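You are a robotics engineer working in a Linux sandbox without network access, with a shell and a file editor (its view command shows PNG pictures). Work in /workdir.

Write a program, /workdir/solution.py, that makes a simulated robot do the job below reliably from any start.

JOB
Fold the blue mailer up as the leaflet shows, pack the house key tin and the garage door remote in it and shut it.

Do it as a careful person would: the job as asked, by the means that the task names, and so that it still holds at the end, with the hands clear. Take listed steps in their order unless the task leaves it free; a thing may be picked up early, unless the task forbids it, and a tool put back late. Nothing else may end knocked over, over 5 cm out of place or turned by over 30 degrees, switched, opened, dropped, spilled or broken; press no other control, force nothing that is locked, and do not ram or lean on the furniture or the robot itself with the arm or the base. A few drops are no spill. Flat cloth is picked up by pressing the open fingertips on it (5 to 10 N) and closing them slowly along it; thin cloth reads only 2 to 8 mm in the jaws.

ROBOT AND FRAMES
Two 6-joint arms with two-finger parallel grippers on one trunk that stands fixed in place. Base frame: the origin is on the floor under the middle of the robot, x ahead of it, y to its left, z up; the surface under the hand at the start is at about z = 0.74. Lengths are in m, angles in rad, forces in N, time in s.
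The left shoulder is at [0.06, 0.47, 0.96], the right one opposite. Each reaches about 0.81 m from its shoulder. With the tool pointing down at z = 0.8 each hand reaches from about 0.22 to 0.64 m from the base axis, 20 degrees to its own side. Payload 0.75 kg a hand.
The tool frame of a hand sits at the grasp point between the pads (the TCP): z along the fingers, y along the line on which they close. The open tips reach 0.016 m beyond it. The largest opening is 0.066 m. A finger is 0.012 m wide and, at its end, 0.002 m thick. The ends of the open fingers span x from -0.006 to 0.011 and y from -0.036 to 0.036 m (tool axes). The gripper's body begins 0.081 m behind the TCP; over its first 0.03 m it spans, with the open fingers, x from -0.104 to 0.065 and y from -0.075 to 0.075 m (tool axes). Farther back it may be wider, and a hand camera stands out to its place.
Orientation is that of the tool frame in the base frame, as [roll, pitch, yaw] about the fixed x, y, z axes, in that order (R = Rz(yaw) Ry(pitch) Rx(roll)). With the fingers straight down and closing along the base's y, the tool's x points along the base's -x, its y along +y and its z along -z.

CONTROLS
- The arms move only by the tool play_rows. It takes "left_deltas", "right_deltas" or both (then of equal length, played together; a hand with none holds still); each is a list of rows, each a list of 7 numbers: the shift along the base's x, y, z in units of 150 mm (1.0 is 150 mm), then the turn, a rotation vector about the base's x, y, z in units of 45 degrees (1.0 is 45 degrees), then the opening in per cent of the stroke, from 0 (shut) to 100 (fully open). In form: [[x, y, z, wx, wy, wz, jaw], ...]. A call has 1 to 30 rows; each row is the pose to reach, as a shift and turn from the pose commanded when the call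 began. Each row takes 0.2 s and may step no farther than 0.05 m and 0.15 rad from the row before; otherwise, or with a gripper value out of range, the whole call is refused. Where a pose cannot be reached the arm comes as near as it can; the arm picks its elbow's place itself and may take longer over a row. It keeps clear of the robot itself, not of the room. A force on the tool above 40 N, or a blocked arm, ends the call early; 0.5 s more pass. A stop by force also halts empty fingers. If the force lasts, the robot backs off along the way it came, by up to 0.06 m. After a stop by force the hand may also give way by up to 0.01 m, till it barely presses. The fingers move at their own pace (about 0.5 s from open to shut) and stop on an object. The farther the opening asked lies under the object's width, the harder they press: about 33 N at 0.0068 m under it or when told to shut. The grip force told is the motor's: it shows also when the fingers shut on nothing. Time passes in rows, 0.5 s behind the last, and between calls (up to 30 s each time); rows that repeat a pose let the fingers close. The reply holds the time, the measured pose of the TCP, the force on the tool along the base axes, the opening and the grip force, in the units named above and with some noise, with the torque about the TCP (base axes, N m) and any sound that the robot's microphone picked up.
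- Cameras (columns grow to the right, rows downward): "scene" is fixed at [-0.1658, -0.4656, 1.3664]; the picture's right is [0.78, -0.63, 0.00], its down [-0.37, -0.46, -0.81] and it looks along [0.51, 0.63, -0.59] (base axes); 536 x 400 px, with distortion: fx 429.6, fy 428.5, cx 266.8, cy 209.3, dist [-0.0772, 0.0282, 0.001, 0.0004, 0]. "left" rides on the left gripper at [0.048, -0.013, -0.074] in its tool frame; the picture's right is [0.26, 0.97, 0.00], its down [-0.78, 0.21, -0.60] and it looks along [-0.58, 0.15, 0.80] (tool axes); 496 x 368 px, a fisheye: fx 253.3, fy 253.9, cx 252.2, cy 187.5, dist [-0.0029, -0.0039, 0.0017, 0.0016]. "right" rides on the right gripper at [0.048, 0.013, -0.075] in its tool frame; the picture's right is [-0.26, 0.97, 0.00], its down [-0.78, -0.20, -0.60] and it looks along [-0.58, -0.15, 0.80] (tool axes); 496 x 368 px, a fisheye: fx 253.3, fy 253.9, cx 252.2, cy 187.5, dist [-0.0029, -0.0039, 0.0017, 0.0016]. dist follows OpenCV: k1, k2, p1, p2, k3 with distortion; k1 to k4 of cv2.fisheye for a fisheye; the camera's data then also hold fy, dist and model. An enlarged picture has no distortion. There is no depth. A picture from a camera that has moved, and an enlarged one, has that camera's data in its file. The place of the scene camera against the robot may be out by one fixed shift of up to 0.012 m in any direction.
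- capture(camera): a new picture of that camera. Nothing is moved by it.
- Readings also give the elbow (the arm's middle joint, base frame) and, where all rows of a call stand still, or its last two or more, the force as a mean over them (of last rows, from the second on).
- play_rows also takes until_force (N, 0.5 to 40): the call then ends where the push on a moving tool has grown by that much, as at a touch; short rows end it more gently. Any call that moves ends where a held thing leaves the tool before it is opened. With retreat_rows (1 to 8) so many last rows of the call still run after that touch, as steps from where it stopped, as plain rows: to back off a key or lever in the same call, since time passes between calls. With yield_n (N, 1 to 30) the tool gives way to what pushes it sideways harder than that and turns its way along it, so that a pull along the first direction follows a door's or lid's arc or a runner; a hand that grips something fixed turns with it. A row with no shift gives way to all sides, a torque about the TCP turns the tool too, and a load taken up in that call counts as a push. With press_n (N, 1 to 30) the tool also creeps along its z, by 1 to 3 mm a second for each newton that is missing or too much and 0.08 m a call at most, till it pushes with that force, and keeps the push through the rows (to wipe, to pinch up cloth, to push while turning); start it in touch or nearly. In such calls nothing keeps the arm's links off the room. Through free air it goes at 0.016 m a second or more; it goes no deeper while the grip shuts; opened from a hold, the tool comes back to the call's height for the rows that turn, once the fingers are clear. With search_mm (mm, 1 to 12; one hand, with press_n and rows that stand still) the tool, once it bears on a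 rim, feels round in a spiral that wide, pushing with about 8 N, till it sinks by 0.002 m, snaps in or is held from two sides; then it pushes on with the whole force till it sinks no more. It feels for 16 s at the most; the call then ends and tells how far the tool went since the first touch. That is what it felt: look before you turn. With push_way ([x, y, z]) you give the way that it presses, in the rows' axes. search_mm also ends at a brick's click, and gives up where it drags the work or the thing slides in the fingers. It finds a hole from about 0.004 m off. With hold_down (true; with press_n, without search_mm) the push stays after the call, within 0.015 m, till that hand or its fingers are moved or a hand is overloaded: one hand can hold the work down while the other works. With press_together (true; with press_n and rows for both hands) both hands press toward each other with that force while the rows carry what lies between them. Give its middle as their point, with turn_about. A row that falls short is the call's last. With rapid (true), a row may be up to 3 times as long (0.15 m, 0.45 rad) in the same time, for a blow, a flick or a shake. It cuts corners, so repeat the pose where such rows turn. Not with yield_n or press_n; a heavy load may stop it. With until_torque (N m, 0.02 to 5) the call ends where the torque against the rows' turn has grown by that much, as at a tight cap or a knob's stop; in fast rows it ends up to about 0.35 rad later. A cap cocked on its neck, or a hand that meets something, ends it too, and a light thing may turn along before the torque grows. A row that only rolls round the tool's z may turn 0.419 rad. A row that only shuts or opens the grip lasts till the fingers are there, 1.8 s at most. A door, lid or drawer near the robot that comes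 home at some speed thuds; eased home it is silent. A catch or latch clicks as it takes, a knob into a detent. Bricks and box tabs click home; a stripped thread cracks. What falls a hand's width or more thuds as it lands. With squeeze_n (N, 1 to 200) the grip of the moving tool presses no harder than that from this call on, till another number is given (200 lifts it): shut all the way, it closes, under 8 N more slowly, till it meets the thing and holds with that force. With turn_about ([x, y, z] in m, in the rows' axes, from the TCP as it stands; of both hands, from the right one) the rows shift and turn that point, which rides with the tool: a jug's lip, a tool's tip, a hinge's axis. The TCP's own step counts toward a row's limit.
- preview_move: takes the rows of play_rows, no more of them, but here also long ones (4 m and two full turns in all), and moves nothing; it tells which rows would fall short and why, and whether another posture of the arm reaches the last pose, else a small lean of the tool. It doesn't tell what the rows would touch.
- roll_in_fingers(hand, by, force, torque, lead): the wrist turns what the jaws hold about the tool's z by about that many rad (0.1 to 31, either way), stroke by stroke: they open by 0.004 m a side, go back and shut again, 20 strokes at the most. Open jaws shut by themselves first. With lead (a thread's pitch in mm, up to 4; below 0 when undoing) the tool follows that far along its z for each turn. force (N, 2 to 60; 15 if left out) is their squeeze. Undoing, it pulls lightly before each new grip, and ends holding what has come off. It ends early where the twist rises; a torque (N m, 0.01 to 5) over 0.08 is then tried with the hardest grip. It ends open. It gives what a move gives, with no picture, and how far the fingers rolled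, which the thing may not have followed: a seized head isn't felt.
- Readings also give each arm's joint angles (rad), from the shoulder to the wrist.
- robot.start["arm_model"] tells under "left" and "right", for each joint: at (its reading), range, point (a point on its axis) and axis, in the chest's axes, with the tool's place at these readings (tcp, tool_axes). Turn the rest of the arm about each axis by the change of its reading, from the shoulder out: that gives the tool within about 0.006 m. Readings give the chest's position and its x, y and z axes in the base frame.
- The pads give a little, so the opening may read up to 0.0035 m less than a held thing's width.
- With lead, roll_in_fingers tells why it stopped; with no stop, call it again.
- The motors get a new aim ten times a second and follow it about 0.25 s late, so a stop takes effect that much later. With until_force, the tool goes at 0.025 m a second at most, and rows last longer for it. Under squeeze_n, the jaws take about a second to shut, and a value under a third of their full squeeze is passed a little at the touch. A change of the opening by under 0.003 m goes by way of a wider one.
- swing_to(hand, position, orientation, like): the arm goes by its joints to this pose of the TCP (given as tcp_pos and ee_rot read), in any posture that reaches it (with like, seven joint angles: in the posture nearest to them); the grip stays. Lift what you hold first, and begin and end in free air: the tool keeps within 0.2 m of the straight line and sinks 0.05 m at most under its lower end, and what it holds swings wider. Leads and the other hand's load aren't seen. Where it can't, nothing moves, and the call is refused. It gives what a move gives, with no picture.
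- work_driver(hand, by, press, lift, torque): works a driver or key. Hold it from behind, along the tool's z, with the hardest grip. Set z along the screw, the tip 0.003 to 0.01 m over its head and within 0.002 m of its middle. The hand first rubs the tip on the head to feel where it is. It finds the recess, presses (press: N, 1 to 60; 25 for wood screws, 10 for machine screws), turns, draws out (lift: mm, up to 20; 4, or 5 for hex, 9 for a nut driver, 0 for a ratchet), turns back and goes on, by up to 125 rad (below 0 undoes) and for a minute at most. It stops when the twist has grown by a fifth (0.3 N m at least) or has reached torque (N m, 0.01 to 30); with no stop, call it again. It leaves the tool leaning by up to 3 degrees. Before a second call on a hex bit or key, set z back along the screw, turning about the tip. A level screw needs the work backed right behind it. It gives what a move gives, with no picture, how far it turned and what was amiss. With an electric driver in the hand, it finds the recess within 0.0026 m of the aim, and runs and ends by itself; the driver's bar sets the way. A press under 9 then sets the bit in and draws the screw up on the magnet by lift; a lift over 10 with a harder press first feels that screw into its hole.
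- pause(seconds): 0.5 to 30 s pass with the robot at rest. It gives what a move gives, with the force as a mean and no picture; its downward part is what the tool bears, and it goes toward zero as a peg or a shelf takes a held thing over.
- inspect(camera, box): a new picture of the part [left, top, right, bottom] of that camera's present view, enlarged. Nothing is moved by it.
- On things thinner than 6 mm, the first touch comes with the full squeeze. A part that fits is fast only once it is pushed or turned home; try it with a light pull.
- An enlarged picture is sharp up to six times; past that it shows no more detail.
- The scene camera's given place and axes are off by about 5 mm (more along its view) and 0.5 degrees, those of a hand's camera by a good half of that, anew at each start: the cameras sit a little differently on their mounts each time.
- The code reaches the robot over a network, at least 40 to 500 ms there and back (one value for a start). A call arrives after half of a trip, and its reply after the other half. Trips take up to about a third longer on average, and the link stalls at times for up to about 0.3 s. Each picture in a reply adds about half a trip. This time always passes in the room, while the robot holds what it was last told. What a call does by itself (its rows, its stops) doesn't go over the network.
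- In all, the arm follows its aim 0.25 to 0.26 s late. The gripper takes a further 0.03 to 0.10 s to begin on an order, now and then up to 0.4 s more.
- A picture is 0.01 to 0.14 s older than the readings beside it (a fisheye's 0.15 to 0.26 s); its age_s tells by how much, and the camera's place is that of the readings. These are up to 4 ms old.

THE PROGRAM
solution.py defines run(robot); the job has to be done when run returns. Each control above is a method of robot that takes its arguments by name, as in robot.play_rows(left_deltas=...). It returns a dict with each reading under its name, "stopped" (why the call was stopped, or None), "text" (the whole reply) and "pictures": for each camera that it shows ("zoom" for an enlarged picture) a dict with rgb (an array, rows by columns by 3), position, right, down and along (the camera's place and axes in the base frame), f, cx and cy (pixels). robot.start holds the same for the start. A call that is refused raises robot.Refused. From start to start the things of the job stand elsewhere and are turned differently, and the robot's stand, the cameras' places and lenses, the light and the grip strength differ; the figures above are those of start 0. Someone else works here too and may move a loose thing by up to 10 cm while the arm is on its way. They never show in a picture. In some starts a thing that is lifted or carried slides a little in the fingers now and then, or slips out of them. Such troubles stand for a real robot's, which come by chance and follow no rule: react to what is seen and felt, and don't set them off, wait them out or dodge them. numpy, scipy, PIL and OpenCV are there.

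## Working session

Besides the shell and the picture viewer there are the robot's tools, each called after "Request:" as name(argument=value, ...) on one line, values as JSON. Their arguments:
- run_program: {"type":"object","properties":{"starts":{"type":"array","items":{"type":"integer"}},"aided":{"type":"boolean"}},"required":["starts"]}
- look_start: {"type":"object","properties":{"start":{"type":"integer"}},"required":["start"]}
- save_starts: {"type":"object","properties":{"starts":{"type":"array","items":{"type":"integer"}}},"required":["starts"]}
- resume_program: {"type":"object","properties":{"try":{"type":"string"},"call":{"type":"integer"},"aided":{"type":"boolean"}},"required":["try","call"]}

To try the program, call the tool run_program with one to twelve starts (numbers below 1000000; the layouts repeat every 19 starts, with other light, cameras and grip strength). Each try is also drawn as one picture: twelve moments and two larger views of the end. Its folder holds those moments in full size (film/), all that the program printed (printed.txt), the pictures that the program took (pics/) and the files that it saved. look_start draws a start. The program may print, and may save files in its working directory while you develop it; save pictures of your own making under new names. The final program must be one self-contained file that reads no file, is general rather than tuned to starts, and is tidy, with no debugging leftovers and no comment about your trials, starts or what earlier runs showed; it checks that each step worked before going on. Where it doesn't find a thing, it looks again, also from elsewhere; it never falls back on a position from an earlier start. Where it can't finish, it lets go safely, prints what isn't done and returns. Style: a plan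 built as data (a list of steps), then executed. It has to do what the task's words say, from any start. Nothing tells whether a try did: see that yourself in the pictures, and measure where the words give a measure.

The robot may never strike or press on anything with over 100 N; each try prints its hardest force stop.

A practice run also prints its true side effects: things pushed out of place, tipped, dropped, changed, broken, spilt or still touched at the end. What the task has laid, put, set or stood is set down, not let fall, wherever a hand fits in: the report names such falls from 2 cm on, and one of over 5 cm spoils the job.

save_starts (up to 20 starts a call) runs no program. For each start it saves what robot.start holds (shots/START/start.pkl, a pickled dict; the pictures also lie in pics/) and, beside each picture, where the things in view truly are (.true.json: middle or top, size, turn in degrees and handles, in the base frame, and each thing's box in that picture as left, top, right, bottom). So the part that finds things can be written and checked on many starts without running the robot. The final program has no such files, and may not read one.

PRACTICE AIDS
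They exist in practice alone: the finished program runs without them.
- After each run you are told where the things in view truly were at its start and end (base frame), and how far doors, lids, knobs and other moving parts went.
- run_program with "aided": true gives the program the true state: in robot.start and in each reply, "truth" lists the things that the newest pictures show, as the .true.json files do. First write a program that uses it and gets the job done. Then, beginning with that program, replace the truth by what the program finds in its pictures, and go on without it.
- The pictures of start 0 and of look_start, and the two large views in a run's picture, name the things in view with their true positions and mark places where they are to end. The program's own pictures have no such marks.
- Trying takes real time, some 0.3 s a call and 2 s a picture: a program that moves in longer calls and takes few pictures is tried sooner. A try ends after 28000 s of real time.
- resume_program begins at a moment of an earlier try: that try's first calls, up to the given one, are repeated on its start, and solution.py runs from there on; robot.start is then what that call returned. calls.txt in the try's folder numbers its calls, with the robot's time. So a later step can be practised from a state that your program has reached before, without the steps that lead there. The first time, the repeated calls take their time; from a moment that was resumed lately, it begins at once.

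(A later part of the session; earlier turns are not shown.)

```bash
cd /workdir && cat src/a_geom.py src/b_arm.py
```

```text
import re

import cv2
import numpy as np
from scipy.ndimage import map_coordinates
from scipy.optimize import least_squares
from scipy.spatial.transform import Rotation

# Lengths are in mm and angles in degrees, except for joint angles (rad).
# World: the robot's base frame with z = 0 on the table.
# Mailer frame: origin under the middle of its base, u toward the lid, v to the left.
TABLE = np.array([0.0, 0.0, 740.0])
HANDS = ("left", "right")


class Trouble(Exception):
    """A step did not work."""


# ---------------------------------------------------------------- geometry

def vec(*x):
    return np.array(x, float)


def heading(az):
    return vec(np.cos(np.radians(az)), np.sin(np.radians(az)), 0)


def rodrigues(w):
    return cv2.Rodrigues(np.asarray(w, float))[0]


def rotvec(R):
    return Rotation.from_matrix(R).as_rotvec()


def spin(axis, angle):
    return rodrigues(np.asarray(axis, float) * np.radians(angle))


def rz(angle):
    return spin((0, 0, 1), angle)


def wrap(angle):
    return (angle + 180) % 360 - 180


def tool(face, *leans):
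    """Fingers down, hand camera on the side `face`; each (azimuth, angle) leans the tips that way."""
    R = rz(face) @ np.diag([1.0, -1.0, -1.0])
    for az, angle in leans:
        R = spin(heading(az - 90), angle) @ R
    return R


def between(tip, R, way, gap):
    """Where the middle between the fingertips is when the finger that closes along `way` is at `tip`."""
    return np.asarray(tip, float) + R[:, 1] * np.sign(R[:, 1] @ way) * gap / 2


# ---------------------------------------------------------------- the mailer

def mirrored(half):
    return half + [(u, -v) for u, v in half[::-1] if v]


def build_panels():
    """name: (parent, a point on its crease, the azimuth in which it lies from there, outline on the flat blank)"""
    panels = {
        "base": (None, (0, 0), 0, mirrored([(-46.5, 83.2), (46.5, 83.2)])),
        "front": ("base", (-46.5, 0), 180, mirrored(
            [(-93, 0), (-94.5, 5.5), (-98.5, 9.5), (-104.3, 11), (-104.3, 80.8), (-46.5, 80.8)])),
        "back": ("base", (46.5, 0), 0, mirrored([(46.5, 80.8), (104.4, 80.8)])),
        "lid": ("back", (104.4, 0), 0, mirrored([(104.4, 72), (194.4, 72)])),
        "flap": ("lid", (194.4, 0), 0, mirrored(
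            [(194.4, 67.3), (223.7, 67.3), (232, 65.4), (239.6, 61), (244.3, 53.7), (246, 45.5)])),
    }
    ear = [(102.3, 80.8), (101, 97.5), (86.5, 122.2), (53.5, 122.2), (49.7, 118), (49.7, 80.8)]
    sides = {
        "front ear": ("front", 80.8, [(-u, v) for u, v in ear]),
        "back ear": ("back", 80.8, ear),
        "outer": ("base", 83.2, [(-48, 83.2), (-48, 141.5), (48, 141.5), (48, 83.2)]),
        "top": ("%s outer", 141.5, [(-44.2, 141.5), (-44, 148.2), (44, 148.2), (44.2, 141.5)]),
        "inner": ("%s top", 148.2, [(-44, 148.2), (-41, 204), (41, 204), (44, 148.2)]),
        "wing": ("lid", 72, [(107.3, 72), (108.3, 80.7), (111.3, 88), (117, 96.4), (125, 104.7), (134, 113),
                             (144.7, 120.8), (170, 120.8), (187.3, 72)]),
    }
    for side, s in (("left", 1), ("right", -1)):
        for name, (parent, crease, outline) in sides.items():
            panels[side + " " + name] = (parent.replace("%s", side), (0, s * crease), 90 * s,
                                         [(u, s * v) for u, v in outline])
    return panels


PANELS = build_panels()
CARD = 3.0


def panel_poses(folds):
    """For each panel the turn and shift that take it from the flat blank to its folded place."""
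    poses = {"base": (np.eye(3), np.zeros(3))}
    for name, (parent, point, az, _) in PANELS.items():
        if parent:
            R, t = poses[parent]
            E, pivot = spin(heading(az - 90), folds.get(name, 0.0)), vec(*point, CARD / 2)
            poses[name] = (R @ E, t + R @ (pivot - E @ pivot))
    return poses


def on_arc(name, radius, angle, along):
    """The point of a panel at `radius` from its crease and `along` it, when only that crease is folded."""
    _, point, az, _ = PANELS[name]
    out, a = heading(az), np.radians(angle)
    return vec(*point, CARD / 2) + np.abs(heading(az + 90)) * along + radius * (out * np.cos(a) + vec(0, 0, np.sin(a)))


class Frame:
    """A place and turn on the table."""

    def __init__(self, x=0.0, y=0.0, yaw=0.0):
        self.origin, self.yaw, self.R = vec(x, y, 0), float(yaw), rz(yaw)

    def world(self, p):
        return np.asarray(p, float) @ self.R.T + self.origin

    def local(self, p):
        return (np.asarray(p, float) - self.origin) @ self.R


WORLD = Frame()

def hooked(name, radius, angle, along, R, lap):
    """Where a fingertip is that reaches `lap` under the edge of a panel, whichever of the two touches the other."""
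    edge = on_arc(name, radius, angle, along)
    inward = (on_arc(name, 0, angle, along) - edge) / radius
    outside = (on_arc(name, radius, angle - 1, along) - edge) / np.radians(radius)
    finger = R[:, 2] / np.hypot(R[:, 2] @ inward, R[:, 2] @ outside)
    return edge + outside * (CARD / 2 + lap * max(0, finger @ outside)) \
        + inward * lap * (finger @ inward if finger @ outside > 0 else 1)



# ---------------------------------------------------------------- the arms

JOINTS = [0, 1, 3, 4, 5, 6]
PLAY = np.radians([0.27, 1.1, 0.5, 0.4, 0.35, 0.3])   # how far friction keeps each joint behind its aim
TIP = 16.0
WIDE = 66.0


class Arm:
    """One arm: q is read, `plan` is where it should be, `aim` is what it was told, `bias` the encoders' error."""

    def __init__(self, name, start):
        model, chest = start["arm_model"][name], np.array(start["chest position"])
        self.name = name
        self.rest = np.array(model["at"])[JOINTS]
        self.limits = np.array(model["range"])[JOINTS]
        self.points = (np.array(model["point"])[JOINTS] + chest) * 1000 - TABLE
        self.axes = np.array([a / np.linalg.norm(a) for a in np.array(model["axis"])[JOINTS]])
        self.tcp = (np.array(model["tcp"]) + chest) * 1000 - TABLE
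        self.tool = Rotation.from_matrix(np.array(model["tool_axes"]).T).as_matrix()
        self.bias = np.zeros(6)
        self.flipped = False
        self.read(start)
        self.plan, self.aim, self.jaw = self.q.copy(), self.q.copy(), min(WIDE, self.gap)

    def read(self, reply):
        get = lambda key: np.array(reply[self.name + "_" + key])
        self.pose = get("tcp_pos") * 1000 - TABLE, Rotation.from_euler("xyz", get("ee_rot")).as_matrix()
        self.q = self.inverse(*self.pose, get("joint angles")[JOINTS])
        self.gap, self.force, self.grip = get("finger_gap") * 1000, get("ft_force"), get("finger_force")

    def chain(self, q):
        R, t, axes, points = np.eye(3), np.zeros(3), [], []
        for axis, point, turn in zip(self.axes, self.points, q - self.rest):
            axes.append(R @ axis)
            points.append(R @ point + t)
            E = rodrigues(axis * turn)
            t, R = t + R @ (point - E @ point), R @ E
        return R @ self.tcp + t, R @ self.tool, np.array(axes), np.array(points)

    def forward(self, q):
        return self.chain(q)[:2]

    def inverse(self, p, R, seed):
        q = np.array(seed, float)
        for _ in range(60):
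            at, turn, axes, points = self.chain(q)
            J = np.r_[np.cross(axes, at - points).T / 1000, axes.T]
            error = np.r_[(p - at) / 1000, rotvec(R @ turn.T)]
            step = np.linalg.solve(J.T @ J + 1e-5 * np.eye(6), J.T @ error)
            q += step / max(1, abs(step).max() / 0.3)
            if abs(step).max() < 1e-5:
                break
        return q

    def tip(self, q=None):
        """The true place of the middle between the fingertips, and the tool's true axes."""
        p, R = self.forward((self.q if q is None else q) + self.bias)
        return p + R[:, 2] * TIP, R

    def solve(self, p, R, seed=None):
        """Joint readings for a tip pose: near `seed`, or else in the usual posture."""
        if seed is not None:
            q = self.inverse(p - R[:, 2] * TIP, R, seed + self.bias)
        else:
            way = p - R[:, 2] * 200 - self.points[0]
            q = self.inverse(p - R[:, 2] * TIP, R, vec(np.arctan2(way[1], way[0]), 0.6, 1.3, 0, 0.9, 0))
            if (q[4] < 0) != self.flipped:
                q[3:] = q[3] + np.pi, -q[4], q[5] + np.pi
            q = (q + np.pi) % (2 * np.pi) - np.pi
        q = q - self.bias
        if np.linalg.norm(self.tip(q)[0] - p) > 0.5 or (q < self.limits[:, 0] + 0.02).any() \
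                or (q > self.limits[:, 1] - 0.02).any():
            raise Trouble("the %s hand cannot reach %s (joints %s)" % (self.name, p.round(), np.degrees(q).round()))
        return q

    def line(self, frame, waypoints, step, turn):
        """Rows (joints, opening) along straight lines through (tip, axes, opening); None keeps a value."""
        q, jaw, rows = self.plan, self.jaw, []
        p, R = self.tip(q)
        for waypoint in waypoints:
            to, axes, opening = (*waypoint, None, None)[:3]
            p1 = p if to is None else frame.world(to)
            R1 = R if axes is None else frame.R @ axes
            jaw1 = jaw if opening is None else opening
            w = rotvec(R1 @ R.T)
            n = max(1, int(np.ceil(max(np.linalg.norm(p1 - p) / step, np.degrees(np.linalg.norm(w)) / turn))))
            for k in np.arange(1, n + 1) / n:
                q = self.solve(p + (p1 - p) * k, rodrigues(w * k) @ R, q)
                rows.append((q, jaw + (jaw1 - jaw) * k))
            p, R, jaw = p1, R1, jaw1
        return rows

    def swing(self, start, p, R, jaw):
        """Rows that go by the joints from `start` to a tip pose."""
        goal = self.solve(p, R)
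        for n in range(1, 200):
            path = [start + (goal - start) * k / n for k in range(n + 1)]
            poses = [self.forward(q) for q in path]
            if all(np.linalg.norm(b[0] - a[0]) < 32 and np.linalg.norm(rotvec(b[1] @ a[1].T)) < 0.11
                   for a, b in zip(poses, poses[1:])):
                return [(q, jaw) for q in path[1:]]


class Hands:
    """Moves both arms, leading each joint by its play."""

    def __init__(self, robot):
        self.robot, self.reply = robot, robot.start
        self.arms = {hand: Arm(hand, robot.start) for hand in HANDS}
        self.frame = WORLD
        self.heard = ""

    def take(self, reply):
        self.reply = reply
        self.heard += reply.get("text", "")
        for hand, arm in self.arms.items():
            if hand + "_tcp_pos" in reply:
                arm.read(reply)
        return reply

    def play(self, paths, wait=0, free=False, lead=6, **options):
        """Plays rows for one or both arms. After a `free` move the arms are taken to be where they were planned."""
        count = max(len(rows) for rows in paths.values()) + wait
        first = 0
        while first < count:
            deltas = {}
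            for hand, rows in paths.items():
                arm = self.arms[hand]
                p0, R0 = arm.forward(arm.aim)
                deltas[hand + "_deltas"] = []
                for k in range(first, min(count, first + 24)):
                    q, arm.jaw = rows[min(k, len(rows) - 1)]
                    shift = np.clip((q - arm.plan) * lead, -0.7 * PLAY, 0.7 * PLAY)
                    arm.aim = q + np.clip(arm.aim - arm.plan + shift, -PLAY, PLAY)
                    arm.plan = q
                    p, R = arm.forward(arm.aim)
                    row = [*(p - p0) / 150, *rotvec(R @ R0.T) / (np.pi / 4), min(100, arm.jaw / WIDE * 100)]
                    deltas[hand + "_deltas"].append([float(x) for x in row])
            reply = self.take(self.robot.play_rows(**deltas, **options))
            if not reply["stopped"]:
                first += 24
                continue
            for hand in paths:
                arm = self.arms[hand]
                arm.plan, arm.aim = arm.q.copy(), arm.q.copy()
            if "left the tool" not in reply["stopped"]:
                raise Trouble(reply["stopped"])
            print("   ", reply["stopped"][:60])
            first += max(1, int(re.search(r"row (\d+)", reply["stopped"]).group(1)) - 2)
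        if free:
            for hand in paths:
                arm = self.arms[hand]
                arm.aim, arm.plan = arm.aim + arm.q - arm.plan, arm.q.copy()

    def go(self, ways, step=20, turn=5, **options):
        """ways: {hand: waypoints in the mailer's frame}"""
        self.play({hand: self.arms[hand].line(self.frame, w, step, turn) for hand, w in ways.items()}, **options)

    def swing(self, poses):
        """poses: {hand: tip poses (tip, axes, opening) in free air, taken in turn}"""
        paths = {}
        for hand, stops in poses.items():
            arm, rows = self.arms[hand], []
            for p, R, jaw in stops:
                rows += arm.swing(rows[-1][0] if rows else arm.plan, self.frame.world(p), self.frame.R @ R, jaw)
            paths[hand] = rows
        self.play(paths, free=True)

    def flip(self, hand, p, R):
        """Takes the wrist over to its other posture, ending at a tip pose in free air."""
        arm = self.arms[hand]
        arm.flipped = not arm.flipped
        goal = arm.solve(self.frame.world(p), self.frame.R @ R)
        at, axes = arm.forward(goal)
        self.take(self.robot.swing_to(hand=hand, position=((at + TABLE) / 1000).tolist(),
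                                      orientation=Rotation.from_matrix(axes).as_euler("xyz").tolist(),
                                      like=np.insert(goal, 2, 0).tolist()))
        arm.aim, arm.plan = goal, arm.q.copy()

    def at(self, hand):
        return self.frame.local(self.arms[hand].tip()[0])

    def planned(self, hand):
        arm = self.arms[hand]
        return self.frame.local(arm.tip(arm.plan)[0])

    def axes(self, hand):
        return self.frame.R.T @ self.arms[hand].tip()[1]

    def lag(self, hand):
        """How far something holds the tip off its planned place."""
        return self.at(hand) - self.planned(hand)

    def pause(self, seconds):
        self.take(self.robot.pause(seconds=seconds))
```

```bash
cd /workdir && cat dev/dbg.py dev/prim.py dev/walls.py dev/lid.py dev/x.py dev/t.py
```

```text
# ---------------------------------------------------------------- development helpers
import pickle,json,sys
np.set_printoptions(precision=1,suppress=True,linewidth=200)
CAL11={'left':[-0.04,0.91,-0.52,-1.98,3.4,0.28],'right':[1.18,0,0.44,-2.45,-1.6,-0.14]}
def tname(n):
    n=n[12:].replace(' wall top',' top').replace(' wall','').replace('lid wing','wing').replace('tuck ',''); return n
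def short(n): return ''.join(w[0] for w in n.split()).upper() if ' ' in n else n
def dproject(c,P):
    d=((P+TABLE)/1000-np.array(c['position']))@np.array([c['right'],c['down'],c['along']]).T
    return np.array([c['f']*d[0]/d[2]+c['cx'],c['f']*d[1]/d[2]+c['cy']])
class Dev(Hands):
    def __init__(s,robot,start=11):
        Hands.__init__(s,robot); s.n=0; s.folds={}; s.seen={}; s.k=0; s.pinch={}
        for h in HANDS: s.arms[h].bias=np.radians(CAL11[h])
        s.scene=pickle.load(open('/workdir/shots/%d/start.pkl'%start,'rb'))['pictures']['scene']; s.dry=type(robot).__name__=='Mock'
        if s.dry: robot.dry=s; s.frame=Frame(370,53,-7)
        s.truth(robot.start)
    def take(s,r):
        s.n+=1; Hands.take(s,r)
        if not s.dry and 'left_tcp_pos' in r:
            open('texts.txt','a').write('#%d %s\n'%(s.n,r['text'])); f=sys._getframe(1)
            open('log.txt','a').write(json.dumps(dict(n=s.n,opt=f.f_locals.get('options'),free=f.f_locals.get('free'),hands=list(f.f_locals.get('paths',[])),**{h:[list(x) for x in (a.aim,a.plan,a.q,a.force)] for h,a in s.arms.items()}),default=float)+'\n')
        for w in ('click','thud','crack'):
            if w in r.get('text',''): i=r['text'].find(w); print('   SOUND',s.n,r['text'][max(0,i-40):i+40].replace('\n',' '))
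        return r
    def truth(s,r,frame=True):
        s.seen={}
        for t in r.get('truth') or []:
            if t['name']=='blue mailer':
                s.tilt=t['tilt']; s.true=Frame(t['centre'][0]*1000,t['centre'][1]*1000,wrap(t['yaw']+90))
                if frame: s.frame=s.true
                s.seen['base']=0
            elif 'now' in t and 'mailer' in t['name']: s.seen[tname(t['name'])]=t['now']
            else: s.seen[t['name']]=t
        s.folds.update({k:v for k,v in s.seen.items() if k in PANELS})
    def see(s,tag='',P=(0,0,30),rad=170,cam='scene',frame=True,**expect):
        if s.dry:
            s.folds.update({k.replace('_',' '):v for k,v in expect.items()}); return
        if cam=='scene':
            c=s.scene; P=s.frame.world(P); uv=dproject(c,P); k=c['f']*rad/1000/np.linalg.norm((P+TABLE)/1000-c['position'])
            r=s.take(s.robot.inspect(camera='scene',box=[int(x) for x in (max(0,uv[0]-k*1.33),max(0,uv[1]-k),min(536,uv[0]+k*1.33),min(400,uv[1]+k))])); pic=r['pictures']['zoom']
        else: r=s.take(s.robot.capture(camera=cam)); pic=r['pictures'][cam]
        old=dict(s.folds); s.truth(r,frame); s.k+=1
        name='%02d%s'%(s.k,tag); cv2.imwrite(name+'.png',pic['rgb'][...,::-1])
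        if cam!='scene': pickle.dump((pic,{k:v for k,v in r.items() if k!='pictures'}),open(name+'.pkl','wb'))
        t=s.true
        print('#%d'%s.n,name,' '.join('%s=%.0f'%(short(k),v) for k,v in sorted(s.seen.items()) if k in PANELS and abs(v-old.get(k,0))>0.9),('@%.0f,%.0f,%.0f'%(*t.origin[:2],t.yaw)+(' tilt %d'%s.tilt if s.tilt else '')) if 'base' in s.seen else '')
    def show(s,h,tag=''):
        if s.dry: return
        a=s.arms[h]; print('#%d'%s.n,tag,h[0],s.at(h),'lag',s.lag(h),'F',(s.frame.R.T@a.force).round().astype(int),'gap %.1f'%a.gap)
def resume(robot,run,n,frame,**folds):
    g=Dev(robot); g.frame=g.true=Frame(*frame); g.folds.update({k.replace('_',' '):v for k,v in folds.items()})
    import glob
    L=[json.loads(l) for l in open(glob.glob('/workdir/runs/%03d_*/log.txt'%run)[0])]; b=[b for b in L if b['n']<=n][-1]
    for h,a in g.arms.items():
        aim,plan,q,_=map(np.array,b[h])
        if g.dry: a.q=q
        a.aim,a.plan=a.q+aim-plan,a.q.copy()
        if g.dry: robot.r[h+'_finger_gap']=0
    if not g.dry: g.n=n
    return g

DOWN=[0,0,-1]
UP=vec(0,0,1)
def press(g,ways,force=14,hold=True):
    g.go({h:[(vec(*p)+UP*2,)] for h,p in ways.items()},step=10)
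    g.go({h:[(None,)] for h in ways},wait=7,press_n=force,push_way=DOWN,free=True,**({'hold_down':True} if hold else {}))
def rise(g,hands,z=60):
    g.go({h:[(g.planned(h)+UP*z,)] for h in hands},step=15,free=True)
def drag(g,goal,grips):
    g.swing({h:[(vec(*p)+UP*120,R,0)] for h,(p,R) in grips.items()})
    g.go({h:[(vec(*p)+UP*25,)] for h,(p,R) in grips.items()})
    press(g,{h:p for h,(p,R) in grips.items()},8,False)
    a=g.frame; at={h:g.planned(h) for h in grips}; ways={h:[] for h in grips}
    for k in np.arange(1,5)/4:
        f=Frame(*(a.origin+(goal.origin-a.origin)*k)[:2],a.yaw+(goal.yaw-a.yaw)*k)
        for h,(p,R) in grips.items(): ways[h].append((a.local(f.world(at[h])),a.R.T@f.R@R))
    g.go(ways,step=8,turn=3,press_n=8,push_way=DOWN,free=True,wait=1)
    if g.dry: g.frame=goal
    rise(g,grips)
    g.see('drag')
def T(face,az,lean): return tool(face,(az,lean))
def at(name,u,v,folds,z=0):
    R,t=panel_poses(folds)[name]; return R@vec(u,v,z)+t
def hold(g,hand,p,R,force=18,back=70,brace=None):
    p=vec(*p); d=0 if brace is None else heading(brace)*9
    g.swing({hand:[(p-d+UP*back,R,0)]}); g.go({hand:[(p-d+UP*20,)]}); press(g,{hand:p-d},force,brace is None)
    if brace is not None: g.go({hand:[(g.planned(hand)+d,)]},step=3,wait=1,press_n=force,push_way=DOWN,hold_down=True,free=True)
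SIDE={'left':1,'right':-1}
def slack(g,ways,n=8,share=1.0,**kw):
    """takes up the play for the coming move without moving"""
    deltas={}
    for h,d in ways.items():
        a=g.arms[h]; p,R=a.tip(a.plan); dq=a.solve(p+g.frame.R@d,R,a.plan)-a.plan
        off0=a.aim-a.plan; off1=np.clip(off0+dq*6,-PLAY,PLAY); off1=off0+(off1-off0)*share; p0,R0=a.forward(a.aim); rows=[]
        for k in np.arange(1,n+1)/n:
            a.aim=a.plan+off0+(off1-off0)*k; p,R=a.forward(a.aim); rows.append([float(x) for x in (*(p-p0)/150,*rotvec(R@R0.T)/(np.pi/4),min(100,a.jaw/WIDE*100))])
        deltas[h+'_deltas']=rows
    r=g.take(g.robot.play_rows(**deltas,**kw))
    if r['stopped']: raise Trouble(r['stopped'])
def park(g,hands=HANDS):
    f=g.frame; g.frame=WORLD
    g.swing({h:[(vec(350,240*SIDE[h],170),T(180,-45*SIDE[h],15),g.arms[h].jaw)] for h in hands}); g.frame=f
def peel(g,hand,e,way,R,L,top,names,gap=66,over=10,pn=6,want=12,step=7):
    e=vec(e[0],e[1],0); mid=lambda p:between(p,R,way,gap); f0=g.frame; tip=lambda:g.at(hand)-mid(e)
    push=lambda:-(g.frame.R.T@g.arms[hand].force)@way if not g.dry else want
    def st(tag,look=False):
        if g.dry: return ''
        t=tip(); x=''
        if look:
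            sys.stdout=open('/dev/null','w'); g.see('f',e*.5,200,frame=False); sys.stdout=sys.__stdout__
            x=' '+'/'.join('%.0f'%g.seen.get(n,-9) for n in names)+' sh%.0f'%(f0.local(g.true.world(e))-e).dot(way)
        return '%s %.0f,%.0f F%.0f,%.0f%s; '%(tag,t@way,t[2],push(),g.arms[hand].force[2],x)
    g.swing({hand:[(mid(e-way*10)+UP*50,R,gap)]})
    g.go({hand:[(mid(e-way*10)+UP*z,) for z in (10,5,1)]},step=15)
    g.go({hand:[(None,)]},wait=7,press_n=pn,push_way=DOWN,free=True); s=st('dn')
    z=z0=tip()[2]
    try:
        g.go({hand:[(mid(e+way*over)+UP*z,)]},step=2,wait=1,press_n=pn,push_way=DOWN); s+=st('in')
        slack(g,{hand:UP*10},10); s+=st('sl')
        for k in range(12):
            h=tip()[2]-z0
            if h>top or (k>1 and push()<3.5): break
            over+=np.clip((want-push())*.6,-2,4)
            z+=step; h+=step if h>1 else 3; g.go({hand:[(mid(e+way*(over+L-np.sqrt(L**2-min(h,.85*L)**2)))+UP*z,)]},step=1.5,lead=0); s+=st('',1)
    finally: print(s)
    g.go({hand:[(g.planned(hand)-way*(over+35),),(g.planned(hand)-way*(over+35)+UP*50,)]},free=True,step=8)
S0=Frame(408,-12,0)
OTHER={'left':'right','right':'left'}
def arch(g,steps,skew=30,pn=6,u=-84):
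    W={h:heading(-s*(90+skew)) for h,s in SIDE.items()}
    R=lambda h,lean:tool(SIDE[h]*(180-skew),(-SIDE[h]*(90+skew*1.3),lean))
    P=lambda h,v,z,lean:between(vec(u,SIDE[h]*(v+skew/10),z),R(h,lean),W[h],66)
    def st(tag,l):
        if not g.dry: print(tag,'|'.join('%.0f F%.0f'%(((g.at(h)-P(h,122,0,l))*[1,-s,1])[1],-s*(g.frame.R.T@g.arms[h].force)[1]) for h,s in SIDE.items()),end='; ')
    l=steps[0][1]
    g.swing({h:[(P(h,132,60,l),R(h,l),66)] for h in SIDE})
    g.go({h:[(P(h,132,z,l),) for z in (10,5,1)] for h in SIDE},step=15)
    g.go({h:[(None,)] for h in SIDE},wait=7,press_n=pn,push_way=DOWN,free=True)
    z={h:(g.at(h)-P(h,122,0,l))[2] for h in SIDE}
    for d,l in steps:
        g.go({h:[(P(h,122-d,z[h],l),R(h,l))] for h in SIDE},step=2,turn=2,wait=1,press_n=pn,push_way=DOWN); st(d,l)
        if sum((P(h,122,0,l)-g.at(h))[1]*s for h,s in SIDE.items())>38: break
    g.go({h:[(g.planned(h)+vec(0,SIDE[h]*(d+12),2),),(g.planned(h)+vec(0,SIDE[h]*(d+12),50),)] for h in SIDE},free=True,step=8)
    g.see('r',(u,0,0),150)
def unhold(g,h,to):
    slack(g,{h:UP*10},4); g.go({h:[(g.planned(h)+UP*22,)]},step=8); g.go({h:[(to,)]},free=True)
def moved(g,goal,k,p,R):
    a=g.frame; f=Frame(*(a.origin+(goal.origin-a.origin)*k)[:2],a.yaw+(goal.yaw-a.yaw)*k)
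    return a.local(f.world(p)),a.R.T@f.R@R
def settle(g,h,p,R=None,n=2):
    for _ in range(n): g.go({h:[(p,R)]},free=True,step=8)
def front(g,h):
    s=SIDE[h]; o=OTHER[h]; V=45*s; R0=lambda lean,side=0:tool(90*s,(0,lean),(90*s,side))
    def c(a,lap=11):
        R=R0(np.interp(a,(15,50,138),(32,18,12)),np.interp(a,(40,138),(0,-15))); jaw=np.interp(a,(15,50,100),(66,40,28))
        return between(hooked('front',58,a,V,R,lap),R,heading(0),jaw)+heading(0)*np.interp(a,(30,70),(5,0)),R,jaw
    low=lambda u,z,lean:(between(vec(u,V,z),R0(lean),heading(0),66),R0(lean),66)
    H=T(90*s,115*s,36)
    rise(g,HANDS,40); g.swing({o:[(vec(50,-90*s,100),H,0)]}); g.swing({h:[low(-108,70,22)]})
    g.go({h:[low(-112,20,23)]},step=10,free=True)
    g.go({h:[low(-111,4,24),low(-101,3,28),low(-90,3,33)]},step=6); g.see('u',(-40,0,0),130)
    hold(g,o,(22,-5*s,8),H,13,back=50); g.see('h',(-40,0,0),130)
    g.go({h:[low(-94,3,33)]},step=3); 
    slack(g,{h:UP*10},6)
    g.go({h:[c(a) for a in (20,30,45,60,75,90,105,120,138)]},step=8); pose(g,front=138)
    g.go({h:[(None,)]},wait=22,press_n=14,free=True); g.see('f',frame=False)
    g.go({h:[c(a)[:1] for a in (120,100,80,65)]},free=True,step=12); g.see('r',front=80)
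    unhold(g,o,vec(70,-70*s,110)); g.go({h:[(g.planned(h)+UP*40,)]},free=True)
def grip(u,v,az,side):
    z=heading(az); y=UP*side; return vec(u,v,1.5),np.c_[np.cross(y,z),y,z]
def held(name,grip,folds,roll=0,about=121):
    R,t=panel_poses(folds)[name]; E=spin((1,0,0),roll); c=vec(0,-np.sign(roll)*about,0)
    return c+E@(R@grip[0]+t-c),E@R@grip[1]
def pose(g,roll=0,**f):
    if g.dry: g.roll=roll; g.folds.update(f)
def shut(g,h):
    g.pinch[h]=1; g.go({h:[(None,None,0)]},wait=3); g.show(h,'pinch')
def release(g,h,jaw=30):
    g.go({h:[(None,None,jaw)]},wait=2); g.pinch[h]=0
def take_front(g,h,V=48,lean=24):
    s=SIDE[h]; G=grip(-80,V*s,-lean*s,s); p,R=held('front',G,g.folds)
    g.swing({h:[(p-R[:,2]*45,R,30)]}); g.see('h'); p,R=held('front',G,g.folds)
    g.go({h:[(p,R)]},step=8); shut(g,h); return G
def carry(g,h,G,goal):
    p,R=held('front',G,{'front':90}); pose(g,front=90); old=g.frame
    ways=[moved(g,goal,k,p+UP*2,R) for k in (0,.5,1)]; saved=g.folds
    if g.dry: g.nocard=True
    g.go({h:ways},step=10,turn=4); g.frame=goal; g.nocard=False
    g.go({h:[(p,R)]},free=True); g.go({h:[(p-UP*1,R)]})
def back(g,h='right',goal=Frame(348,-10,38),az=-135,side=-1):
    assert g.folds['front']>60
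    o=OTHER[h]; G=take_front(g,h,45,15); f=95; carry(g,h,G,goal); roll=22
    F=lambda r:held('front',G,{'front':f},r)
    L=lambda b,l,r:held('lid',grip(176,50,az,side),{'back':b,'lid':l-b},r)
    p,R=L(0,0,roll); pose(g,roll)
    g.go({h:[F(r) for r in (0,11,roll)]},turn=3,step=8); g.see('t',(100,0,30),frame=False)
    g.swing({o:[(p-R[:,2]*60+UP*40,R,50)]}); g.go({o:[(p-R[:,2]*50,)]},free=True)
    g.go({o:[(p,)]},step=8); g.see('u',(150,0,30),frame=False); shut(g,o); pose(g)
    def stage(part,extra=np.zeros(3)):
        if g.dry:
            for b,l,r in part: pose(g,r,back=b,lid=l-b); g.go({h:[F(r)],o:[L(b,l,r)]},step=8,turn=4)
        else: together(g,[{h:F(r),o:(L(b,l,r)[0]+extra,L(b,l,r)[1])} for b,l,r in part],step=8,turn=4)
    stage(((15,25,18),(30,42,9),(45,50,2),(60,52,0),(75,52,0),(90,52,0))); g.see('b90',(60,0,60),frame=False); g.show(o)
    stage(((105,52,0),(120,52,0),(135,55,0),(150,55,0))); extra=np.zeros(3)
    for k in range(2):
        extra+=(L(150,55,0)[0]-g.at(o)+(g.at(h)-F(0)[0])*(1,0,0))*(1,0,1); stage(((150,55,0),),extra); g.see('b150',(60,0,60),frame=False); g.show(o)
    stage(((135,50,0),(120,45,0),(100,42,0),(85,42,0)))
    release(g,o); p,R=L(85,42,0); g.go({o:[(p-R[:,2]*50,)]},free=True); g.see('e',back=78,lid=-38); return G
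def ears(g,h):
    s=SIDE[h]; B=lambda az,lean:T((az+180)*s,az*s,lean)
    for wall,w in (('back',1),('front',-1)):
        name=h+' '+wall+' ear'; e0=g.folds.get(name,0)
        def c(e,out=4): return at(name,w*(46.5+17),s*(80.8+30),{**g.folds,name:e},-out),B(-90+w*np.interp(e,(0,150),(-15,15)),50)
        p,R=c(e0,22)
        g.swing({h:[(p-R[:,2]*60+UP*10,R,0)]}); g.go({h:[(p-R[:,2]*25,)]},free=True); g.go({h:[(p,)]},step=10)
        pose(g,**{name:170})
        g.go({h:[c(e) for e in np.linspace(e0+10,152,8)]},step=8); g.see('e',(0,60*s,30),120,frame=False); g.show(h)
        g.go({h:[c(e) for e in (130,110,90,70)]+[(c(70)[0]+vec(0,35*s,35),)]},step=12,free=True); g.see('e',(0,60*s,30),120,**{name:75})
def side(g,h,G,about):
    s=SIDE[h]; o=OTHER[h]; F=lambda r:held('front',G,{'front':90},r*s,about); way=vec(0,s,0); roll=24*(204+84)/(204+about)
    R=lambda lean:T(180,-90*s,lean); N=lambda a,p:{h+' outer':a,h+' top':(p-a)/2,h+' inner':(p-a)/2}
    def c(a,p,lean,jaw,lap,d): return between(at(h+' inner',14,s*(204-lap),N(a,p),-d),R(lean),way,jaw),R(lean),jaw
    g.swing({h:[(vec(-75,165*s,110),R(60),0)]}); pose(g,roll*s)
    g.go({o:[F(roll/2),F(roll)]},turn=3,step=8); g.see('r',(0,70*s,40),150,frame=False)
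    g.go({h:[(vec(-75,160*s,62),R(66))]},free=True); g.go({h:[(vec(14,158*s,62),)]},step=12); pose(g,0,**N(50,52))
    together(g,[{o:F(roll/2),h:(vec(14,154*s,68),)},{o:F(0),h:c(46,50,66,0,26,3)}],step=6,turn=3); g.see('u',(0,70*s,40),150,frame=False)
    for part in (((60,65,58,0,25,2),(75,80,48,0,24,2),(88,97,36,12,23,2),(90,125,28,30,23,1),(91,155,20,42,23,1),(92,180,12,46,24,1)),((92,210,6,42,22,1),(91,235,0,36,18,1),(90,250,-5,27,13,1))):
        pose(g,0,**N(part[-1][0]+1,part[-1][1]+8))
        g.go({h:[c(*x) for x in part]},step=6,turn=4); g.see('s%d'%part[-1][1],(0,70*s,40),110,frame=False)
    shut(g,h); P=vec(14,77*s,g.planned(h)[2]); pose(g,0,**N(90,270)); g.pinch[h]=1
    for lean in (5,-8):
        g.go({h:[(P+vec(0,2*s*(lean<=0),-2*(lean<0)),R(lean))]},turn=2,wait=1); g.see('k%d'%lean,(0,70*s,40),110,frame=False); g.show(h)
    g.go({h:[(None,R(-2),22)]},wait=2); g.pinch[h]=0
    g.go({h:[(vec(14,79*s,80),R(6),26),(vec(8,68*s,82),R(55),0)]},free=True); g.see('c',(0,70*s,40),110,**N(90,270))
    g.go({h:[(vec(8,66*s,66),)]},step=8)
    g.go({h:[(None,)]},wait=9,press_n=12,push_way=DOWN,free=True); g.see('p',(0,70*s,40),110); g.show(h)
    g.go({h:[(vec(14,100*s,110),)]},free=True)
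def let_go(g,h):
    release(g,h); g.go({h:[(g.planned(h)-g.axes(h)[:,2]*60,)]},free=True); park(g,[h])
def together(g,stops,step,turn,**kw):
    paths={h:[] for h in stops[0]}; saved={h:(a.plan,a.jaw) for h,a in g.arms.items()}
    for stop in stops:
        n=max(len(g.arms[h].line(g.frame,[w],step,turn)) for h,w in stop.items())
        for h,w in stop.items():
            a=g.arms[h]; rows=[(a.plan,a.jaw)]+a.line(g.frame,[w],step/3,turn/3); t=np.linspace(0,1,len(rows))
            X=np.array([np.r_[q,j] for q,j in rows]); Y=np.array([np.interp(np.arange(1,n+1)/n,t,x) for x in X.T]).T
            paths[h]+=[(y[:6],y[6]) for y in Y]; a.plan,a.jaw=paths[h][-1]
    for h,a in g.arms.items(): a.plan,a.jaw=saved[h]
    g.play(paths,**kw)
def walls(g):
    drag(g,Frame(392,-5,0),{'left':((0,115,3),tool(180)),'right':((0,-115,3),tool(180))})
    if g.dry: g.frame=S0; g.folds.update({'left front ear':0,'right front ear':-30})
    arch(g,[(d,14) for d in (10,14,18,21,24,27)],skew=26)
    h=min(HANDS,key=lambda h:g.folds[h+' front ear']); assert g.folds[h+' front ear']<-10
    if g.dry: g.folds={}
    front(g,h); park(g,['left']); G=back(g)
    park(g,['left']); carry(g,'right',G,Frame(375,10,-10)); g.see('m'); ears(g,'left'); park(g,['left'])
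    carry(g,'right',G,Frame(375,25,5)); let_go(g,'right'); G=take_front(g,'left'); carry(g,'left',G,Frame(375,25,5)); g.see('m')
    ears(g,'right'); side(g,'right',G,121); park(g,['right'])
    let_go(g,'left'); G=take_front(g,'right'); carry(g,'right',G,Frame(375,10,-10)); g.see('m'); side(g,'left',G,84); park(g,['left']); let_go(g,'right'); g.see('end')
def pack(g,h,xy,yaw,width,u,v):
    s=SIDE[h]; f=g.frame; g.frame=WORLD
    face=min((yaw,yaw+180),key=lambda a:abs(wrap(a-s*130))); P=vec(*xy,0)
    g.swing({h:[(P+UP*90,tool(face),66)]}); g.go({h:[(P+UP*30,)]},free=True); g.go({h:[(P+UP*5,)]},step=10); g.go({h:[(None,None,0)]},wait=4); g.show(h,'grip')
    g.go({h:[(P+UP*140,)]},free=True); g.frame=f
    R=T(0,90*np.sign(v),15); z=3+5+width/2*np.sin(np.radians(15))
    g.swing({h:[(vec(u,v*.6,130),R,0)]}); g.go({h:[(vec(u,v*.6,70),)]},free=True); g.go({h:[(vec(u,v*.7,45),),(vec(u,v,z+5),),(vec(u,v,z),)]},step=8); g.show(h,'down'); g.see('in',frame=False)
    g.go({h:[(None,None,width+7)]},wait=3); g.go({h:[(vec(u,v*.9,40),),(vec(u,v*.5,120),)]},free=True,step=12); park(g,[h]); g.see('in',rad=110)
    if not g.dry:
        for n in ('house key tin','garage door remote'):
            if n in g.seen: t=g.seen[n]; print(n,g.frame.local(np.array(t['centre'])*1000-TABLE),'%.0f'%wrap(t['yaw']-g.frame.yaw),t.get('tilt'))
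def settle_lid(g,b,l,**k): pose(g,back=b,lid=l-b,**k)
def raise_lid(g,h='left'):
    s=SIDE[h]; n=h+' wing'; G=grip(157,100*s,-90*s,-s); b0=g.folds['back']; l0=b0+g.folds['lid']
    W=lambda b,l,w:held(n,G,{'back':b,'lid':l-b,n:w}); R=W(b0,l0,28)[1]; p=W(b0,l0,0)[0]
    g.swing({h:[(p-R[:,2]*60,R,50)]}); g.go({h:[(p-R[:,2]*40,)]},free=True); g.go({h:[(p,)]},step=10); g.pinch[h]=1
    g.go({h:[(*W(b0,l0,20),0)]},step=4,wait=3); g.show(h,'wing'); g.see('w',(80,0,70),frame=False)
    for k in (.25,.5,.75,1) if g.dry else (1,):
        b=b0+(90-b0)*k; l=l0+(82-l0)*k; settle_lid(g,b,l,**{n:20})
        g.go({h:[W(b0+(90-b0)*x,l0+(82-l0)*x,20) for x in ((k,) if g.dry else (.25,.5,.75,1))]},step=8,turn=4)
    g.see('up',(46,0,90),back=90,lid=-8)
def wing(g,h,gamma):
    s=SIDE[h]; n=h+' wing'; G=grip(162,102*s,-153*s,-s); W=lambda w:held(n,G,{**g.folds,n:w}); w0=g.folds.get(n,0)
    p,R=W(w0); g.swing({h:[(p-R[:,2]*60,R,30)]}); g.go({h:[(p-R[:,2]*35,)]},free=True); g.go({h:[(p,)]},step=10); shut(g,h)
    for part in ([[w] for w in (30,60,90,120)] if g.dry else [np.linspace(w0,120,9)[1:]]):
        pose(g,**{n:part[-1]}); g.go({h:[W(w) for w in part]},step=8,turn=6)
    g.see('w120',(46,0,90),frame=False); g.show(h); pose(g,**{n:60})
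    g.go({h:[W(w) for w in (100,80,60)]},step=12,turn=8); release(g,h); p,R=W(60); g.go({h:[(p-R[:,2]*45,)]},free=True); g.see('w60',(46,0,90))
    Rl,tl=panel_poses(g.folds)['lid']; R=Rl@grip(0,0,-(90+gamma)*s,-s)[1]
    def c(w,r=32,gap=None):
        a=np.radians(w); hh=r*np.sin(a); gap=hh+10 if gap is None else gap
        return Rl@vec(160,s*(72+r*np.cos(a)),1.5+hh-gap/2)+tl,R,gap
    w0=g.folds[n]; p=c(w0-15,gap=42)[0]; out=vec(0,s,0)
    if gamma<20: g.swing({h:[(vec(0,200*s,190),T(180,-90*s,50),42)]}); g.flip(h,vec(0,200*s,190),R)
    g.swing({h:[(p+out*30-R[:,2]*30,R,42)]}); g.go({h:[(p+out*15,)]},free=True); pose(g,**{n:180}); g.pinch[h]=1
    g.go({h:[c(w,gap=42 if w<100 else None) for w in (w0-15,w0,75,90,105,120,135,150)]},step=6); g.see('w150',(46,0,90),frame=False)
    g.go({h:[(Rl@vec(160,s*46,3)+tl,R,0)]},step=4,wait=3); g.show(h,'sandwich'); g.see('w175',(46,0,90))
    return c,(vec(160,s*46,3),Rl.T@R)
def unwing(g,h,c):
    s=SIDE[h]; g.go({h:[c(w) for w in (150,130,110,90,75)]+[(c(75)[0]+vec(0,25*s,25),)]},step=10,free=True); g.pinch[h]=0; pose(g,**{h+' wing':92})
def shut_lid(g,G,A='left',B='right'):
    L=lambda l,b=89:held('lid',G,{'back':b,'lid':l-b}); l0=g.folds['back']+g.folds['lid']
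    for part in ([[l] for l in (100,120,138)] if g.dry else [np.linspace(l0,138,6)[1:]]):
        settle_lid(g,89,part[-1]); g.go({A:[L(l) for l in part]},step=8,turn=4)
    g.see('l138',(0,0,80)); g.show(A)
    def F(l,f,r=30,d=1): return at('flap',194.4+r,12,{'back':89,'lid':l-89,'flap':f},-d),tool(180,(0,np.interp(f,(0,110),(0,22))),(90,12))
    p,R=F(138,0,d=15); g.swing({B:[(p+UP*30,R,0)]}); g.go({B:[(p,)]},free=True); pose(g,flap=125)
    g.go({B:[F(138,f,np.interp(f,(0,120),(32,24))) for f in range(0,121,15)]},step=6); g.see('f120',(0,0,80),frame=False); g.show(B)
    settle_lid(g,89,156,flap=112)
    together(g,[{A:L(l),B:F(l,f,r)} for l,f,r in ((144,120,24),(150,117,23),(156,112,22))],step=4,turn=2); g.see('l156',(0,0,80),frame=False); g.show(A)
    p=F(156,95,22)[0]; g.go({B:[(p,),(p+UP*45,)]},free=True,step=10); g.see('tucked',(0,0,80))
    def K(l,d=1): return at('lid',180,-8,{'back':89,'lid':l-89},-d),T(180,90,12)
    g.go({B:[K(156,22),K(156,0)]},step=8)
    p,R=L(156); up=-panel_poses({'back':89,'lid':67})['lid'][0][:,2]
    g.go({A:[(p+up*3,R,16)]},wait=2); g.go({A:[(p+up*3-R[:,2]*60,),(p+up*20-R[:,2]*70,)]},step=8,free=True); g.pinch[A]=0; g.see('out',(0,0,60),frame=False)
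    settle_lid(g,90,180,flap=90,**{A+' wing':90})
    g.go({B:[K(l,0) for l in (162,168,174,180)]},step=4); g.see('shut',(0,0,60),frame=False)
    g.go({B:[(None,)]},wait=9,press_n=10,push_way=DOWN,free=True); g.show(B); g.see('press',(0,0,60),frame=False)
    rise(g,[B]); park(g,[B]); g.see('end',(0,0,40),110)
def finish(g):
    raise_lid(g); c,_=wing(g,'right',40); release(g,'left'); g.go({'left':[(g.planned('left')-g.axes('left')[:,2]*45,)]},free=True); g.see('l',(46,0,90),left_wing=10)
    _,G=wing(g,'left',8); unwing(g,'right',c); g.see('r',(46,0,90)); shut_lid(g,G)
def run(robot): walls(Dev(robot))
DONE={s+' '+p:90 for s in SIDE for p in ('front ear','back ear','outer','top','inner')}
def run(robot):
    g=resume(robot,61,186,(375,8,-9),front=90,back=66,lid=-46,**DONE); g.see('s',rad=140)
    if g.dry: park(g)
    G=take_front(g,'right',45,15); carry(g,'right',G,Frame(348,-10,38)); g.see('m'); o='left'
    L=lambda b,l:held('lid',grip(176,50,-135,-1),{'back':b,'lid':l-b})
    for hold_s in (0,30):
        b=g.folds['back']; l=b+g.folds['lid']; p,R=L(b,l)
        if not hold_s: g.swing({o:[(p-R[:,2]*60+UP*10,R,40)]}); g.go({o:[(p-R[:,2]*40,)]},free=True)
        g.go({o:[(p,R)]},step=8); shut(g,o)
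        for bb in ((80,95,110) if not hold_s else (110,)):
            g.go({o:[L(bb,28)]},step=4); g.see('b%d'%bb,(60,0,50),120,frame=False); g.show(o); g.show('right')
        if hold_s: g.pause(hold_s)
        g.go({o:[L(88,32)]},step=6); release(g,o,40); p,R=L(80,30); g.go({o:[(p-R[:,2]*35,R)]},free=True); g.see('rest',(60,0,50),120)
```

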